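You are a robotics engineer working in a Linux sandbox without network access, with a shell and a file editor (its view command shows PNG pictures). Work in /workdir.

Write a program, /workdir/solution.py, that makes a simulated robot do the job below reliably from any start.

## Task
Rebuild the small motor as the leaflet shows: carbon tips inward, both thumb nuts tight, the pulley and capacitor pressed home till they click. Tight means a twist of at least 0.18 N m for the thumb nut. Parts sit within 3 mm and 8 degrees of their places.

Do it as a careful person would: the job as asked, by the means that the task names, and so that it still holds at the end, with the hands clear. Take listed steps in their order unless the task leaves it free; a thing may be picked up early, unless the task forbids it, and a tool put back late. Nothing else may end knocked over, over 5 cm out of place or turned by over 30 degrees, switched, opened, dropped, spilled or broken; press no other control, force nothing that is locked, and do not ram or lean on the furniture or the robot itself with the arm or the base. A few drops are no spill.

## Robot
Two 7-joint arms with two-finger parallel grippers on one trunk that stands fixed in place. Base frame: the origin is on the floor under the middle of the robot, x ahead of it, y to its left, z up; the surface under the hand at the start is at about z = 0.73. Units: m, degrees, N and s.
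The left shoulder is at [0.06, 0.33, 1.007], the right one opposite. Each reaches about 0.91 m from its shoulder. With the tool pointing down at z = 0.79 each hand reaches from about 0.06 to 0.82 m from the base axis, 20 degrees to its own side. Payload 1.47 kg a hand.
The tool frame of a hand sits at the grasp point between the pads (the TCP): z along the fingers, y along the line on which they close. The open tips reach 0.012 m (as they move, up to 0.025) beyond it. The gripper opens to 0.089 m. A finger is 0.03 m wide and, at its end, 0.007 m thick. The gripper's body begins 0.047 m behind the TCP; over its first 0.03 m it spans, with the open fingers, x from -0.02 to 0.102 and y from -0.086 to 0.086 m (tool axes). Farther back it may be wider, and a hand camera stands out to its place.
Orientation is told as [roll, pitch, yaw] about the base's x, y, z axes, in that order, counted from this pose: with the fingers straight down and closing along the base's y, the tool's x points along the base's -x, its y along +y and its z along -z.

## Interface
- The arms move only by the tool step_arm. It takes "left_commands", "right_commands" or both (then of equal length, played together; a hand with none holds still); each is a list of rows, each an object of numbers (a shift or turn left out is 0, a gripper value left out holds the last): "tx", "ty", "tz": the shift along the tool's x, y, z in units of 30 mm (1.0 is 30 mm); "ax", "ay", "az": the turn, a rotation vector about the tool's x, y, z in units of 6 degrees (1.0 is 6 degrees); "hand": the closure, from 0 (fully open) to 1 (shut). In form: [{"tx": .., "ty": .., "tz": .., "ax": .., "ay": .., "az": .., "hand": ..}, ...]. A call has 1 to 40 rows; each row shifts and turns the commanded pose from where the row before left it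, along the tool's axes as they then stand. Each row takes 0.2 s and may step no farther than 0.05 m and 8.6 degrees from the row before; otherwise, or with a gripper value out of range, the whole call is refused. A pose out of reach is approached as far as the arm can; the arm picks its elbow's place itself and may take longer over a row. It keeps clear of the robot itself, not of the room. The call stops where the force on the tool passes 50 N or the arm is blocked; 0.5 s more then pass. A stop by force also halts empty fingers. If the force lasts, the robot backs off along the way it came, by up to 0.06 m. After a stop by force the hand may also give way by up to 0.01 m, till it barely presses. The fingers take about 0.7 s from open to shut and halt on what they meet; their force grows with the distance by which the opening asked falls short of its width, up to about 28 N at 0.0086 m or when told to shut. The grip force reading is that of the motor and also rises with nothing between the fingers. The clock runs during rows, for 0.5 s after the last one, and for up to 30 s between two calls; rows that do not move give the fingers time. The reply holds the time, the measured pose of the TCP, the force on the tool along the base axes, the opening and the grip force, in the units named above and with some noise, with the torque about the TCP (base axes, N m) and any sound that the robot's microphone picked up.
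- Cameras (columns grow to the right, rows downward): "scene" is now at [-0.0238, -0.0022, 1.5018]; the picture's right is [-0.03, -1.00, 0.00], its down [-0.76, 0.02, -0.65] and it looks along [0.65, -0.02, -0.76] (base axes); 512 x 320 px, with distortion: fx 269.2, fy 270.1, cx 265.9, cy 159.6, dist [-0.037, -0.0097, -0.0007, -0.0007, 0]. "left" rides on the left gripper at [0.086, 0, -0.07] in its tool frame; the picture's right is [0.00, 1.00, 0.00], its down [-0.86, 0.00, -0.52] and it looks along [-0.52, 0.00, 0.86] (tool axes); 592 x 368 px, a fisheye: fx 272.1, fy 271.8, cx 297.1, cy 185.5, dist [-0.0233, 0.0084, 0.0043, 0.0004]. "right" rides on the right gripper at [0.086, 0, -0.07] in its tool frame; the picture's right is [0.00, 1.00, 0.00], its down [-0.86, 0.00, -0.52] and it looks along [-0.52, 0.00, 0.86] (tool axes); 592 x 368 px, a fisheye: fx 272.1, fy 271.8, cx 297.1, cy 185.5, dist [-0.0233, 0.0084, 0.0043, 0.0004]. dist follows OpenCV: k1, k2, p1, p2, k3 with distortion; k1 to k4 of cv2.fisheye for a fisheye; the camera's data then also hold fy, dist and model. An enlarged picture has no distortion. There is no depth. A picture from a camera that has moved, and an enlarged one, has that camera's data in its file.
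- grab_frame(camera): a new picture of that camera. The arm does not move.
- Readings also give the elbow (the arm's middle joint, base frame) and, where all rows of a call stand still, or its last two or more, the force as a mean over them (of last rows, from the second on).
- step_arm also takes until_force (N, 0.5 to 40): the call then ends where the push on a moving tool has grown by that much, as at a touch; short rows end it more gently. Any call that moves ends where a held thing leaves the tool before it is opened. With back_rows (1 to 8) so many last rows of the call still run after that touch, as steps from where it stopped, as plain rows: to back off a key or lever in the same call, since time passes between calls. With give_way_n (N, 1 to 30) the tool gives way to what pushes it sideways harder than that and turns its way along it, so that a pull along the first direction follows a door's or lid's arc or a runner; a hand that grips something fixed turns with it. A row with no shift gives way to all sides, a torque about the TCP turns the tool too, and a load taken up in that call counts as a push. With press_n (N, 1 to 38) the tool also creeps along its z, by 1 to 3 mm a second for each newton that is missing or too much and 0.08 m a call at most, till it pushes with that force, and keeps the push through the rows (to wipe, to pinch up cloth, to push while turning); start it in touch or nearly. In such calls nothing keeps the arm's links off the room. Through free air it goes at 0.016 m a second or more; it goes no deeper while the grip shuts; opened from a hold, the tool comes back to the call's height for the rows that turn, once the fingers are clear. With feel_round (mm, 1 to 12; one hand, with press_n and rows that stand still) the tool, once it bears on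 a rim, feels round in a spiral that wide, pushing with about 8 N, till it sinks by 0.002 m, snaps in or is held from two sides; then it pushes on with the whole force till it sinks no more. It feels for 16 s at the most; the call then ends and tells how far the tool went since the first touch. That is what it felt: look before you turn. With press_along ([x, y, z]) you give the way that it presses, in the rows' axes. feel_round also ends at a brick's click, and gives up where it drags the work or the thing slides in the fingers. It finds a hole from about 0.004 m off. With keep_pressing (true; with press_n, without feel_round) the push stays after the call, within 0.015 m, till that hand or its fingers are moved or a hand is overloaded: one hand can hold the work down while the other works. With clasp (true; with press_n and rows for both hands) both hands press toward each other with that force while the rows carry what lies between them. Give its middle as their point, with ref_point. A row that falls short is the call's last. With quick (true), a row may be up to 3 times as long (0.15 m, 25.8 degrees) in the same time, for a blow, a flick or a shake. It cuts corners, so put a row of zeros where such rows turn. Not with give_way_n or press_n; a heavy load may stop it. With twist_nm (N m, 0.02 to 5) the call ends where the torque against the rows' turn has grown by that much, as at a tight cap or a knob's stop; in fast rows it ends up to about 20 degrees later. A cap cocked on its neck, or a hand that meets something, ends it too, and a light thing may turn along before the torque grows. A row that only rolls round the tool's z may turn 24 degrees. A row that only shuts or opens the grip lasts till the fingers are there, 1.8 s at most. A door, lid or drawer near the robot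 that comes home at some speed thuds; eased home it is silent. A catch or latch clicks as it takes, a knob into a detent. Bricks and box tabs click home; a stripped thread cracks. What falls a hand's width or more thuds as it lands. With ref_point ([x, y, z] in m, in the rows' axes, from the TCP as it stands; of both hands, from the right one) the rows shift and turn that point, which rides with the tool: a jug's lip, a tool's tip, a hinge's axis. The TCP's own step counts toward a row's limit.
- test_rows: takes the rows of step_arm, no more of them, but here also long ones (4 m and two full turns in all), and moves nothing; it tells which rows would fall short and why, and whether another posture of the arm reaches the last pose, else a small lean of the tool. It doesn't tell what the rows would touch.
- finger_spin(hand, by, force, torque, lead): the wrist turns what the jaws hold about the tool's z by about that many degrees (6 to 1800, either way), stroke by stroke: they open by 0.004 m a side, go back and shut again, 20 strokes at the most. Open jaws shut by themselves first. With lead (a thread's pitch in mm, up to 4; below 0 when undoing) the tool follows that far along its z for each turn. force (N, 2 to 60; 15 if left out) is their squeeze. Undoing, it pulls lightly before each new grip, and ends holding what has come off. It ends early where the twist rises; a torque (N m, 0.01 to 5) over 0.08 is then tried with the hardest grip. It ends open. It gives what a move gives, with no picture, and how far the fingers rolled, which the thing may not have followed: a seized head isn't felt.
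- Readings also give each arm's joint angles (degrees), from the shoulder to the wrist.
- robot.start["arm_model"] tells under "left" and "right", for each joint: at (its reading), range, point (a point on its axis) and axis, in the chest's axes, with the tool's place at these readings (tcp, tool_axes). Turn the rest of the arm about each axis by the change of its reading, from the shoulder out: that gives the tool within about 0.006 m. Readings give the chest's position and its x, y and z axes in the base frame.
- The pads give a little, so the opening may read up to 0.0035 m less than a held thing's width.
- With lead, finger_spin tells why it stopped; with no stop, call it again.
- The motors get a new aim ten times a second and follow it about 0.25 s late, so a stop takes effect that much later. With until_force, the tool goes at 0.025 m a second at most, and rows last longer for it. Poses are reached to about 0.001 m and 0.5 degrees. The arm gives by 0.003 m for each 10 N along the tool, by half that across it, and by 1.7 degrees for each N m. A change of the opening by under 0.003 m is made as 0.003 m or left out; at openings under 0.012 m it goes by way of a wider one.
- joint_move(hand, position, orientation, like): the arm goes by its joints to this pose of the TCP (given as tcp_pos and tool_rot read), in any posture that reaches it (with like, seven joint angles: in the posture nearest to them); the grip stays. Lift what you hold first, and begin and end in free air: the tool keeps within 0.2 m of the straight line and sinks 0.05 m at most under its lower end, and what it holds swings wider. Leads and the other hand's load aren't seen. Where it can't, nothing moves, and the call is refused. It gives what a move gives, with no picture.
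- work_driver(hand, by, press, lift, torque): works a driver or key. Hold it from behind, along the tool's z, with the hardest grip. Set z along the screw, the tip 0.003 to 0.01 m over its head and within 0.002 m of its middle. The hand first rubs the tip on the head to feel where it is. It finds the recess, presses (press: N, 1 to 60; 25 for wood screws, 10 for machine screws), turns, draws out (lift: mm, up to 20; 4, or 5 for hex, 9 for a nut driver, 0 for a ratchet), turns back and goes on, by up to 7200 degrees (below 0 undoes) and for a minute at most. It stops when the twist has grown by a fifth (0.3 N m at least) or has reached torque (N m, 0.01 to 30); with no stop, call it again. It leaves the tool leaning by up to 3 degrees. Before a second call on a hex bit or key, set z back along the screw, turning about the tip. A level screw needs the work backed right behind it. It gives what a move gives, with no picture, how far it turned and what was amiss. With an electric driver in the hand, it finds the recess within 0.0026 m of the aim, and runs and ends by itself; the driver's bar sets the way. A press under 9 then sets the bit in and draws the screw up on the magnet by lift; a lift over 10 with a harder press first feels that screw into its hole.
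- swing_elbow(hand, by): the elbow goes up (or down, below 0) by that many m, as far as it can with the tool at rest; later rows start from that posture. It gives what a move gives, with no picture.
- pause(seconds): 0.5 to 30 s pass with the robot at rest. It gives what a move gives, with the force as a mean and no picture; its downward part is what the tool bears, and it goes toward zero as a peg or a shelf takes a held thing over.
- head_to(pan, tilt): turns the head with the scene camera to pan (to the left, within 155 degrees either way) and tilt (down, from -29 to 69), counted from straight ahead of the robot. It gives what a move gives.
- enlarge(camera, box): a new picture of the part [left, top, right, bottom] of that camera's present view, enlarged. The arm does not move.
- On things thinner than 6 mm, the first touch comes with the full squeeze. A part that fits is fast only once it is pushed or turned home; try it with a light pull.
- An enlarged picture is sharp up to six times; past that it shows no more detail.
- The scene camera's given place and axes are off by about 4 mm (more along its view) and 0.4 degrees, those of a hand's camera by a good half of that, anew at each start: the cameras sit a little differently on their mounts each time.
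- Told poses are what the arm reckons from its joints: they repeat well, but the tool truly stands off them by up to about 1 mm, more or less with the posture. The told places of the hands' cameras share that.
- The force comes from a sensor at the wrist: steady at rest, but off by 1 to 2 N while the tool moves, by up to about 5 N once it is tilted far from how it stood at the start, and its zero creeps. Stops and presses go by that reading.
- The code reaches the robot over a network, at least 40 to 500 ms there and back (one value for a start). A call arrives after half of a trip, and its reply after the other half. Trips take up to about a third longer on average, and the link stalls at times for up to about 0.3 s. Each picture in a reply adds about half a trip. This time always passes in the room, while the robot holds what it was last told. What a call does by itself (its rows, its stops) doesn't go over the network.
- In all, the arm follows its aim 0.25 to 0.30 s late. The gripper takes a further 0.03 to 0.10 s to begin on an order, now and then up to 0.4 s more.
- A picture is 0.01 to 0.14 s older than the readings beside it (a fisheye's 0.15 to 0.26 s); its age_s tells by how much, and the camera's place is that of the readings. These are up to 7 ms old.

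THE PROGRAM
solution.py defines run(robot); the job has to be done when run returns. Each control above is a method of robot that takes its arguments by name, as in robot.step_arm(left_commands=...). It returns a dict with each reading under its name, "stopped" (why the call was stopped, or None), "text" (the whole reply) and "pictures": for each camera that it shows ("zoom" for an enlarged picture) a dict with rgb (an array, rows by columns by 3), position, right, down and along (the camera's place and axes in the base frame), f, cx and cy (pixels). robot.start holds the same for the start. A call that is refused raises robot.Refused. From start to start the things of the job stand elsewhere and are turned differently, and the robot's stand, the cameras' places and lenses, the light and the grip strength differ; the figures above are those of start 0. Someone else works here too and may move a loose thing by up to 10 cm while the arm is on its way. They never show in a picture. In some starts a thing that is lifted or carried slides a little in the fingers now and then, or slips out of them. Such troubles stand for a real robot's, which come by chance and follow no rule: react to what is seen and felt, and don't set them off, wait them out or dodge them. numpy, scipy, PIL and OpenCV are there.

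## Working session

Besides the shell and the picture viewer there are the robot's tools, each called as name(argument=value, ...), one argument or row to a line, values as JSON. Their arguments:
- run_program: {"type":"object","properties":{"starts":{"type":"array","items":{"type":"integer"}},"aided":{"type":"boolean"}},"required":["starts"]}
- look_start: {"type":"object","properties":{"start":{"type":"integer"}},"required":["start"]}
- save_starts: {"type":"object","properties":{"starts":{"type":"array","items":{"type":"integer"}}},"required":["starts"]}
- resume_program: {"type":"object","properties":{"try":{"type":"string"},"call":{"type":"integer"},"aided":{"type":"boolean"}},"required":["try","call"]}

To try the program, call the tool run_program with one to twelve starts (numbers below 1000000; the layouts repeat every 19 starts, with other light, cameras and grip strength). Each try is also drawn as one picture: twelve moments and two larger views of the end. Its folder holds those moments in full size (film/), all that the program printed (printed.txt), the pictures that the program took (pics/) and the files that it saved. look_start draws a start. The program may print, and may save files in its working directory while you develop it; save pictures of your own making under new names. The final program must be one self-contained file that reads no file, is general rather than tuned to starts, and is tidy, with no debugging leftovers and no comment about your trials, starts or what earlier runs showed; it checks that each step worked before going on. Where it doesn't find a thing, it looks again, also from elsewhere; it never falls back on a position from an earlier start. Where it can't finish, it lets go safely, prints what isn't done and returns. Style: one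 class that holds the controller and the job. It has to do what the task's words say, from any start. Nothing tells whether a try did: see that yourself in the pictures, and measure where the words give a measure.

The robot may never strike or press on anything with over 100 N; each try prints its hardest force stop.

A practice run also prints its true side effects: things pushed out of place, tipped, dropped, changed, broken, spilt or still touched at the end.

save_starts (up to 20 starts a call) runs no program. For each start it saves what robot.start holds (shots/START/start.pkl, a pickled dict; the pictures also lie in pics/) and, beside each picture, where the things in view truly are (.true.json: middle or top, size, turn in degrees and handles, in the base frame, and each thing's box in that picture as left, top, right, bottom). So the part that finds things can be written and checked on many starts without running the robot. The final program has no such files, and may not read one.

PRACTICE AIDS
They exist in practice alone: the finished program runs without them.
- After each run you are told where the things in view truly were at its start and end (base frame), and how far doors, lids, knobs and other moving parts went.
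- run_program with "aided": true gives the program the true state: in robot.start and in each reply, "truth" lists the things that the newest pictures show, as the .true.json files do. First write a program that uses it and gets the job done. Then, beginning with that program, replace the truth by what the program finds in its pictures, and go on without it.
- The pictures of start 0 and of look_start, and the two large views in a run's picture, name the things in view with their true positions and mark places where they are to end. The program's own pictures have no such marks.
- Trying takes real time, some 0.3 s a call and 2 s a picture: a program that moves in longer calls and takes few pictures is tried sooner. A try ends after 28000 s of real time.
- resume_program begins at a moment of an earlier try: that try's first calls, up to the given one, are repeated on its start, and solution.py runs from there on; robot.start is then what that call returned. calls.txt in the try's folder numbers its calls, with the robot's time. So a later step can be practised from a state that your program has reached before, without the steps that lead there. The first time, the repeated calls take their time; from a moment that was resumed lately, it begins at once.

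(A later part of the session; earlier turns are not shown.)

```bash
cd /workdir; ls; ls dev; wc -l dev/*.py
```

```text
dev
dev_ctx4
dev_ctx5
dev_ctx6
dev_ctx8
dev_ctx9
pics
runs
shots
solution.py
start0
M0.pkl
a_geom.py
b_shapes.py
c_vision.py
d_parts.py
dims.py
dims2.py
ds.py
dv.py
e_find.py
ed.py
f_plan.py
g_job.py
lg.sh
lib0.py
mk.py
models_p.py
mont.py
off.py
rect.py
show.py
tr.py
tru.py
tt.py
x_sab.py
x_wash.py
x_wash2.py
z_dev.py
    78 dev/a_geom.py
   168 dev/b_shapes.py
   215 dev/c_vision.py
   158 dev/d_parts.py
    31 dev/dims.py
    67 dev/dims2.py
    33 dev/ds.py
    24 dev/dv.py
   341 dev/e_find.py
     4 dev/ed.py
   315 dev/f_plan.py
   839 dev/g_job.py
    58 dev/lib0.py
    10 dev/mk.py
    54 dev/models_p.py
    12 dev/mont.py
    34 dev/off.py
    21 dev/rect.py
    18 dev/show.py
    13 dev/tr.py
    15 dev/tru.py
    10 dev/tt.py
     1 dev/x_sab.py
    29 dev/x_wash.py
    32 dev/x_wash2.py
   142 dev/z_dev.py
  2722 total
```

```bash
cd /workdir; sed -n 1,420p dev/g_job.py
```

```text
# ---------------------------------------------------------------- the job

SAFE = TABLE + 172          # the hand and its load travel above this height
SHAFT_TOP = 142.0
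PROBES = ((0, 0), (1.4, 0), (-1.4, 0), (0, 1.2), (0, -1.2), (2.7, 0), (-2.7, 0), (0, 0))   # where to try a part that balks
SETBACKS = (RuntimeError, ValueError, IndexError, cv2.error)
MOST_SETBACKS = 9           # in one step
SURE = 0.68                 # the score above which a find is taken for true


def step(kind, at, gates, drop=0.0, yaw=0, entered=2.5, fastening=None):
    """A part's place on the base, and the heights at which it may meet something on its way down.

    It may fall by drop, and it has found its way once it is less than entered above its seat."""
    return SimpleNamespace(kind=kind, local=pose(at, turn(Z, yaw)), gates=[gate - at[2] for gate in gates], drop=drop,
                           entered=entered, fastening=fastening)


LEAFLET = [
    step("bearing", (0, 0, 0), (4,), 3.2),
    step("plate", (0, 0, 16), (STUD_TOP,), 3),
    step("holder", (0, 30.3, 21), (25,), yaw=180, entered=2.0),
    step("holder", (0, -30.3, 21), (25,), entered=2.0),
    *(step("sleeve", (*stud, 21), (STUD_TOP,), 6, entered=4) for stud in STUDS),
    step("stator", (0, 0, 40), (STUD_TOP - 11,), 3),
    step("rotor", (0, 0, 1), (25, 16, 9)),
    *(step("sleeve", (*stud, 75), (STUD_TOP,), 6, entered=4) for stud in STUDS),
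    step("fan", (0, 0, 90.3), (SHAFT_TOP,), 3, entered=4),
    step("bracket", (0, 0, 105), (STUD_TOP,), 3),
    *(step("washer", (*stud, 113), (STUD_TOP,), 7) for stud in STUDS),
    step("bearing", (0, 0, 113), (SHAFT_TOP, 118), 4),
    *(step("nut", (*stud, 115), (STUD_TOP,), entered=7.8, fastening="thread") for stud in STUDS),
    step("capacitor", (*CLIP, 0), (9,), entered=12, fastening="click"),
    step("pulley", (0, 0, 125.5), (SHAFT_TOP,), entered=9, fastening="click"),
]
KINDS = [place.kind for place in LEAFLET]


def thing(kind, T, score=1.0):
    return SimpleNamespace(kind=kind, shape=SHAPES[kind], T=T, score=score, information=belief(8, 15), detours=None)


def middle_of(item):
    return carry(item.T, item.shape.middle)


def solids_of(things):
    return np.concatenate([np.zeros((0, 18, 4))] + [planes_at(item.T, item.shape.planes) for item in things])


class MotorBuilder:
    """Finds the parts with the cameras and puts the motor together; a RuntimeError stands for a setback."""

    def __init__(self, robot):
        self.robot = robot
        self.lenses = {name: {key: value for key, value in picture.items() if key != "rgb"}
                       for name, picture in robot.start["pictures"].items()}
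        chest = 1000 * np.array(robot.start["chest position"])
        self.arms = {name: SimpleNamespace(name=name, side=side, shoulder=chest + (60, 330 * side, 0), mount=np.eye(4),
                                           berth=np.array([330.0, 580 * side, 1010]), opening=WIDEST, load=None, parked=False)
                     for name, side in (("left", 1), ("right", -1))}
        self.read(robot.start)
        for arm in self.arms.values():
            arm.aim = arm.tool
        self.head_mount = np.eye(4)
        self.fixtures, self.loose, self.built = {}, [], []
        self.prepared, self.clicked = False, False
        self.setbacks, self.misses, self.doubts = 0, [], []

    @property
    def base(self):
        return self.fixtures["base"]

    def things(self, but=None):
        return [item for item in (*self.fixtures.values(), *self.loose, *self.built) if item is not but]

    # ------------------------------------------------------------ moving

    def read(self, reply):
        for name, arm in self.arms.items():
            if name + "_tcp_pos" in reply:
                R = Rotation.from_euler("xyz", reply[name + "_tool_rot"], degrees=True).as_matrix() @ FINGERS_DOWN
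                arm.tool = pose(1000 * np.array(reply[name + "_tcp_pos"]), R)
                arm.force, arm.torque = np.array(reply[name + "_force"]), np.array(reply[name + "_torque"])
                arm.width, arm.joints = 1000 * reply[name + "_grip_width"], reply[name + "_joint angles"]

    def call(self, control, **arguments):
        try:
            reply = getattr(self.robot, control)(**arguments)
        except self.robot.Refused as refusal:
            raise RuntimeError(f"{control} was refused: {refusal}") from refusal
        self.read(reply)
        self.clicked |= "snap" in reply["text"]
        return reply

    def drive(self, arm, poses, **options):
        """Take the tool through the poses, one a row; gives the last reply."""
        arm.parked = False
        for first in range(0, len(poses), 40):
            some = poses[first:first + 40]
            reply = self.call("step_arm", **{arm.name + "_commands": rows_through([arm.aim] + some, arm.opening)}, **options)
            if reply["stopped"] or "out of reach" in reply["text"]:
                arm.aim = arm.tool
                break
            arm.aim = some[-1]
        return reply

    def glide(self, arm, goal, stride=40, still=0):
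        """Go straight to the goal, through free air."""
        if not self.follow(arm, between(arm.aim, goal, stride), still):
            raise RuntimeError(f"the {arm.name} hand does not reach where it should")

    def follow(self, arm, poses, still):
        """Pass through the poses in free air, and after still rows learn from where the tool rests; whether it gets there."""
        stopped = self.drive(arm, poses + poses[-1:] * still)["stopped"]
        if stopped:
            raise RuntimeError(f"the {arm.name} hand was stopped: {stopped}")
        arrived = arm.aim is not arm.tool
        if arrived and still:
            arm.aim = nudged(arm.aim, 0.6 * difference(arm.tool, arm.aim))
        return arrived

    def settle_at(self, arm, goal, tolerance=0.4):
        """Go to the goal, and correct for where the tool truly comes to rest."""
        for _ in range(3):
            self.glide(arm, goal, 15, still=1)
            if norm(difference(arm.tool, goal)[:3] * (1, 1, 0.5)) < tolerance:
                break

    def grip(self, arm, opening):
        arm.opening = float(np.clip(opening, 0, WIDEST))
        self.drive(arm, [arm.aim])

    def raised(self, arm, tools):
        """These poses, each as much higher as the hand, its load and the wrist need to travel safely."""
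        skyline = height_map(self.things(), (600, 0), 800, SAFE, (15, 60), 5.0)
        points = np.vstack(gripper_points(round(arm.opening)))
        if arm.load:
            points = np.vstack([points, carry(arm.load.grip, arm.load.shape.skin)])
        x, y, z = posture(arm.shoulder, tools)[0].T
        rises = np.maximum(sunk(skyline, tools, points), height_at(skyline, x, y, 1) + 50 - z)
        return [shifted(tool, max(rise, 0) * Z) for tool, rise in zip(tools, rises)]

    def travel(self, arm, goal, still=2):
        """Go to the goal, once the other hand is out of the way; an arm that gets twisted comes anew, by its joints."""
        for other in self.arms.values():
            if other is not arm and not other.parked:
                self.park(other)
        for again, detour in enumerate((carry(self.base.T, (-150 * arm.side, -70, 260)), arm.berth)):
            if self.cross(arm, goal, still) and (not twisted(arm.joints) or again and arm.load and arm.joints[1] < 60):
                return
            self.rest_at(arm, detour)
            self.swing(arm, within_reach(arm.shoulder, shifted(self.raised(arm, goal[None])[0], 55 * Z)))
        if not self.cross(arm, goal, still):
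            raise RuntimeError(f"the {arm.name} hand does not reach where it should")

    def cross(self, arm, goal, still):
        """Go straight up, across above everything, and straight down to the goal; whether the hand gets there."""
        start = arm.aim
        if norm(difference(goal, start)[:2]) < 3 and norm(difference(goal, start)[3:]) < 0.05:
            return self.follow(arm, between(start, goal, 40), still)
        first, last = (posture(arm.shoulder, tool)[2] for tool in (start, goal))
        first += 360 * round((arm.side * arm.joints[6] - first) / 360)
        count = int(max(norm(goal[:3, 3] - start[:3, 3]) / 40, (abs(last - first) + angle_between(start[:3, 2], goal[:3, 2])) / 7)) + 1
        blends = [(1 - s) * start + s * goal for s in np.linspace(0, 1, count + 1)]
        way = [tool_at(arm.shoulder, T[:3, 3], unit(T[:3, 2]), roll) for T, roll in zip(blends, np.linspace(first, last, count + 1))]
        way = self.raised(arm, np.array(way))
        heights = np.array([T[2, 3] for T in way])
        arch = np.minimum(np.maximum.accumulate(heights), np.maximum.accumulate(heights[::-1])[::-1])
        way = [shifted(T, rise * Z) for T, rise in zip(way, arch - heights)]
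        poses = [start]
        for corner in (*way, goal):
            for T in between(poses[-1], corner, 45, 8.3):
                poses += between(poses[-1], within_reach(arm.shoulder, T), 48, 8.4)
        return self.follow(arm, poses[1:], still)

    def swing(self, arm, goal):
        """Go to the goal by the joints, into the easy posture, unless there is no such way."""
        angles = Rotation.from_matrix(goal[:3, :3] @ FINGERS_DOWN).as_euler("xyz", degrees=True)
        with contextlib.suppress(RuntimeError):
            reply = self.call("joint_move", hand=arm.name, position=(goal[:3, 3] / 1000).tolist(), orientation=angles.tolist(),
                              like=easy_joints(arm.shoulder, goal))
            arm.aim = arm.tool if reply["stopped"] else goal

    def rest_at(self, arm, position):
        """Bring the hand to a place high above everything, fingers down, and straighten the arm out there."""
        goal = within_reach(arm.shoulder, tool_at(arm.shoulder, position, -Z, 0))
        if not self.cross(arm, goal, still=0) or abs(arm.joints[2]) > 20 or abs(arm.joints[4]) > 40:
            self.swing(arm, goal)

    def park(self, arm):
        """Bring the hand to its own side, out of the other's way and out of the head's view."""
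        self.rest_at(arm, arm.berth)
        arm.parked = True

    # ------------------------------------------------------------ looking

    def zoom(self, camera, box, mount):
        return read_view(self.call("enlarge", camera=camera, box=[int(side) for side in box])["pictures"]["zoom"], mount)

    def look(self, arm, points):
        """A sharp view of these points from the hand's camera."""
        pixels = np.array([raw_pixel(self.lenses[arm.name], arm.tool @ CAMERA, point) for point in points])
        pixels = np.clip(pixels, 0, (592, 368))
        size = min(max(np.ptp(pixels, axis=0).max() + 16, 100), 368)
        corner = np.clip((pixels.min(0) + pixels.max(0) - size) / 2, 0, (592 - size, 368 - size))
        view = self.zoom(arm.name, [*corner, *(corner + size)], arm.mount)
        view.fingers = finger_planes(arm.tool, arm.width)
        return view

    def close_up(self, arm, item, margin):
        points = carry(item.T, thinned(item.shape.skin, 80))
        return self.look(arm, points + margin * unit(points - middle_of(item)))

    def seeing(self, view, item, *more):
        """The view, aware of what stands between the camera and this thing."""
        near = [other for other in (*self.things(item), *more) if other is not item and "board" not in other.kind
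                and norm(middle_of(other) - middle_of(item)) < other.shape.radius + item.shape.radius + 100]
        return SimpleNamespace(**{**vars(view), "blockers": np.concatenate([view.fingers, solids_of(near)])})

    def viewpoint(self, arm, point, yaw, lean, aside=0.0):
        """A safe pose from which the camera faces the point, or looks past it; the yaw counts from the arm's direction."""
        R = tool_frame(np.degrees(np.arctan2(*(point - arm.shoulder)[1::-1])) + 180 + yaw, lean)
        camera = pose(R=R) @ CAMERA
        tool = pose(point - camera[:3, 3] + aside * R[:, 1], R)
        rise = self.raised(arm, tool[None])[0][2, 3] - tool[2, 3]
        tool = shifted(tool, camera[:3, 2] * min(rise, 290) / camera[2, 2])
        return self.raised(arm, within_reach(arm.shoulder, tool)[None])[0]

    def slanting_viewpoint(self, arm, part, next_tool):
        """A pose from which the part shows well, on the slant, and otherwise than from the tool's next pose."""
        middle, points = middle_of(part), carry(part.T, thinned(part.shape.skin, 60))
        others = solids_of([item for item in self.things(part) if not same_place(part.shape, part.T, item.shape, item.T, Z)])
        yaw, next_eye = posture(arm.shoulder, next_tool)[2], carry(next_tool, CAMERA[:3, 3]) + 45 * Z

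        def drawbacks(choice):
            tool = self.viewpoint(arm, middle, choice[0], 31, choice[1])
            eye = carry(tool, CAMERA[:3, 3])
            crossing = max(0, -arm.side * tool[1, 3] - 150) / 50
            alike = max(0, 45 - angle_between(eye - middle, next_eye - middle)) / 12
            return (6 * hidden(points, eye, others, 1.0).mean() + abs(angle_between(eye - middle, Z) - 36) / 12 + crossing + alike
                    + abs(choice[0] - yaw) / 120 + min(strain(arm.shoulder, shifted(tool, (arm.shoulder - middle) / 500)), 20) / 2)

        yaws = np.clip(yaw, -60, 60) + np.array([0, -50, 50])
        turned, aside = sorted(itertools.product(yaws, (-210, 210)), key=drawbacks)[self.setbacks // 2 % 3]
        return self.viewpoint(arm, middle, turned, 31, aside)

    def find_fixtures(self):
        """Find the boards, the base and the leaflet from the head, turning it further if they don't show."""
        for pan, tilt in ((0, 52), (0, 42), (20, 52), (-20, 52), (0, 62)):
            self.call("head_to", pan=pan, tilt=tilt)
            view = self.zoom("scene", (0, 0, 512, 320), self.head_mount)
            found = find_fixtures(view, TABLE)
            if found and min(score for score, _ in found.values()) > 0.5:
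                self.fixtures = {name: thing(name, T) for name, (_, T) in found.items()}
                self.table, self.head = table_outline(view, TABLE), view
                return
        raise RuntimeError("the motor's base and the boards are not to be seen")

    def calibrate_hand(self, arm):
        """Learn how the hand's camera truly sits, and where the base is, from several views of the base."""
        base, sightings = self.base, []
        for yaw, lean in ((0, 31), (90, 20), (45, -5), (-45, 45), (-90, 10)):
            self.travel(arm, self.viewpoint(arm, carry(base.T, 40 * Z), yaw * arm.side, lean))
            view = self.look(arm, carry(base.T, base.shape.skin[::20] * (1.15 if sightings else 1.5)))
            view.blockers = view.fingers
            starts = match_templates(base.shape, view, middle_of(base), TABLE, 12 if sightings else 45,
                                     [turn(Z, a) @ base.T[:3, :3] for a in range(-6, 7, 2)], 1)
            fit = sharp_fit(base.shape, starts[0], [view], belief(8, 1.5, 3), reaches=(5, 3, 2, 1.2, 0.7))
            if fit.support > 0.4:
                sightings.append(("base", view, fit))
                base.T = pose((*fit.T[:2, 3], base.T[2, 3]), aligning(fit.T[:3, 2], Z) @ fit.T[:3, :3])
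        if len(sightings) < 3:
            raise RuntimeError(f"the {arm.name} camera does not make out the base")
        arm.mount, poses = calibrate(sightings, {"base": (base.T, belief((10, 10, 0.7), 0.15, 3))})
        base.T = poses["base"]

    def survey(self):
        """Sharp views from the head that cover the table, with both hands out of the way."""
        for arm in self.arms.values():
            if not arm.parked:
                self.park(arm)
        corners = carry(self.base.T, list(itertools.product((-600, 600), (-235, 280), (0, 60))))
        pixels = np.array([raw_pixel(self.lenses["scene"], self.head.T, corner) for corner in corners])
        low, high = np.maximum(pixels.min(0), 0), np.minimum(pixels.max(0), (512, 320))
        size = np.array([176, 110])
        counts = np.ceil((high - low - 30) / (size - 30)).astype(int)
        corners = itertools.product(*(np.linspace(a, max(a, b), n) for a, b, n in zip(low, high - size, counts)))
        return [self.zoom("scene", (*corner, *(corner + size)), self.head_mount) for corner in corners]

    def calibrate_head(self, views):
        """Learn how the head's camera truly sits from the base, whose place the hands have measured, and the boards."""
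        found, sightings = find_fixtures(self.head, TABLE), []
        for name, view in itertools.product(("base", "left board", "right board"), views):
            T = found[name][1]
            if in_frame(view, project(view, T[:3, 3])[0], 50):
                sightings.append((name, view, sharp_fit(SHAPES[name], T, [view], belief(15, 1.5, 3), reaches=(6, 4, 2.5, 1.5))))
        priors = {name: (self.fixtures[name].T, belief((30, 30, 0.3), 0.05, 5)) for name in ("left board", "right board")}
        self.head_mount, poses = calibrate([s for s in sightings if s[2].support > 0.3], {**priors, "base": (self.base.T, belief(0.4, 0.1))})
        for view in (*views, self.head):
            view.T = view.told @ self.head_mount
        self.table = table_outline(self.head, TABLE)
        self.fixtures["leaflet"].T = find_fixtures(self.head, TABLE)["leaflet"][1]
        for name in priors:
            self.fixtures[name].T = poses[name]

    def level_at(self, points):
        """The height of the table or the board under the points."""
        boards = [self.fixtures[name].T for name in ("left board", "right board")]
        over = [(np.abs(carry(inverse(T), points)[..., :2]) < (129, 139)).all(-1) for T in boards]
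        return np.select(over, [T[2, 3] for T in boards], TABLE)[()]

    def headroom(self, shape, T):
        """By how much the shape is clear of what it may lie on: the table, a board, its rails, a peg's shoulder or the motor."""
        points = carry(T, shape.skin)
        ground = self.level_at(points)
        for item in (*self.fixtures.values(), *self.built):
            for planes, corners in zip(planes_at(item.T, item.shape.planes), item.shape.corners):
                top, sides = carry(item.T, corners)[:, 2].max(), planes[np.abs(planes[:, 2]) < 0.5]
                if top < points[:, 2].min() + 9.5 and np.ptp(corners[:, :2], axis=0).max() > 9:
                    under = (sides[:, 3] - at_height(points[:, :2], top) @ sides[:, :3].T).min(1) > 1.8
                    ground = np.where(under, np.maximum(ground, top), ground)
        return np.min(points[:, 2] - ground)

    def grounded(self, shape, T, way, snap=0.0):
        """T slid along the way till the shape is on what it lies on, if it is in that or less than snap above it."""
        gap = self.headroom(shape, T)
        return shifted(T, -gap * np.clip(way / way[2], -1.5, 1.5)) if gap < snap else T

    def find_parts(self, views, kinds, level_at, least=0.5, where=None):
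        """Add to the loose parts those of these kinds that the views show; level_at gives the ground's height, where sifts places."""
        eye, screens = views[0].T[:3, 3], solids_of([self.fixtures["leaflet"], *self.built])
        close = eye[2] < self.head.T[2, 3] - 200
        allowed = where or (lambda point: within(self.table, point) > 5 and not hidden(np.array([point]), eye, screens, 3)[0])
        finds = [(thing(kind, T, score), view) for kind in kinds for view in views for score, T in
                 find_kind(SHAPES[kind], SHAPES[kind].rests if close else SHAPES[kind].usual, view, level_at, allowed)]
        self.adopt([part for part, _ in finds], eye, least)
        sure = [part for part in self.loose + self.built if part.score > SURE]
        for kind in filter(self.lacking, kinds):
            doubtful = [(part, view) for part, view in sorted(finds, key=lambda find: -find[0].score) if part.kind == kind
                        and not any(same_place(part.shape, part.T, other.shape, other.T, eye) for other in sure)]
            self.adopt([thing(kind, T, score - 0.05) for part, view in doubtful[:6]
                        for score, T in find_leaning(part.shape, part.T, view)], eye, least)

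    def adopt(self, found, eye, least):
        """Keep the best of the loose parts and these finds, as many of a kind as the motor has, and each thing once."""
        for part in found:
            part.T = self.grounded(part.shape, part.T, eye - middle_of(part), -2.5)
            part.score -= 0.25 * sum(kind == part.kind and norm(middle_of(part) - point) < 20 for kind, point in self.doubts)
        found, self.loose = [part for part in found if part.score > least] + self.loose, []
        for part in sorted(found, key=lambda part: -part.score):
            known = self.loose + self.built
            wanted = sum(other.kind == part.kind for other in known) < KINDS.count(part.kind)
            if wanted and not any(same_place(part.shape, part.T, other.shape, other.T, eye) for other in known):
                self.loose.append(part)

    def lacking(self, kind):
        """Whether a part of this kind is neither built in nor surely seen."""
        return sum(part.kind == kind and part.score > SURE for part in self.loose + self.built) < KINDS.count(kind)

    def nearer_arm(self, point):
        return min(self.arms.values(), key=lambda arm: norm(arm.shoulder - point))

    def search_motor(self, place):
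        """Look from both sides for a part that has come to lie in its place, askew on it, or on the base."""
        part = thing(place.kind, self.base.T @ place.local)
        for arm in self.arms.values():
            self.travel(arm, self.slanting_viewpoint(arm, part, tool_at(arm.shoulder, middle_of(part), -Z, 0)))
            view = self.seeing(self.register(arm), part)
            part.local, part.T = place.local, self.base.T @ place.local
            if not place.fastening and sits_at(part.shape, part.T, [view]) and self.seated(arm, part):
                return self.enter(part)
            fit = locate(part.shape, shifted(part.T, 3 * Z), view, 15)
            if fit and fit.score > 0.95 and not any(item.kind == part.kind and norm(middle_of(item) - carry(fit.T, part.shape.middle)) < 12
                                                    for item in self.built):
                return self.loose.append(thing(place.kind, fit.T, fit.score))
            for level in {self.base.T[2, 3], part.T[2, 3]}:
                self.find_parts([view], [place.kind], lambda point: level, 0.8, self.on_motor)
            if not self.lacking(place.kind):
                return

    def search_table(self, kind):
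        """Look for a missing part all over the table, with the hands' cameras."""
        for aside, back in itertools.product((0, -260, -520, 260, 520), (-100, 130)):
            if not self.lacking(kind):
                return
            point = carry(self.base.T, (aside, back, 0))
            arm = self.nearer_arm(point)
            self.travel(arm, self.viewpoint(arm, point, 0, 31))
            view = self.look(arm, point + at_height(circle_points(220, n=8), 0))
            view.blockers = view.fingers
            self.find_parts([view], [kind], self.level_at, SURE)

    def note(self, part, fit, view, afresh=False):
        """Take a fit into what is known of a loose part: afresh, that is only about how high it lies."""
        shape, centre = part.shape, pose(part.shape.middle)
        if afresh:
            before, known = shifted(fit.T, (foot(shape, part.T) + 3 - foot(shape, fit.T)) * Z), belief((50, 50, 4), 30)
        else:
            before, known = part.T, loosened(part.information, np.linalg.inv(belief(0.5, 0.4)))
        T, part.information = merged(fit.T @ centre, trusted(shape, fit, view, 0.03 if afresh else 0.012), before @ centre, known)
        T = T @ inverse(centre)
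        level = levelled(shape, T)
        if not self.on_motor(middle_of(part)):
            T = self.grounded(shape, level, np.linalg.inv(part.information)[:3, 2], 3.5 * (level is not T))
        part.T, part.score = T, fit.score

    def inspect(self, arm, part, next_tool):
        """Look at a loose part on the slant, to see how it lies."""
        middle = middle_of(part)
        self.travel(arm, self.slanting_viewpoint(arm, part, next_tool))
        view = self.look(arm, middle + at_height(circle_points(part.shape.radius + 45, n=8), 0))
        fit = locate(part.shape, part.T, self.seeing(view, part), 16)
        if not fit or fit.score < 0.75:
            self.doubts.append((part.kind, middle))
            self.loose = [other for other in self.loose if other is not part]
            raise RuntimeError(f"the {part.kind} is not where it was")
        self.note(part, fit, view, afresh=True)

    def sight(self, arm):
```

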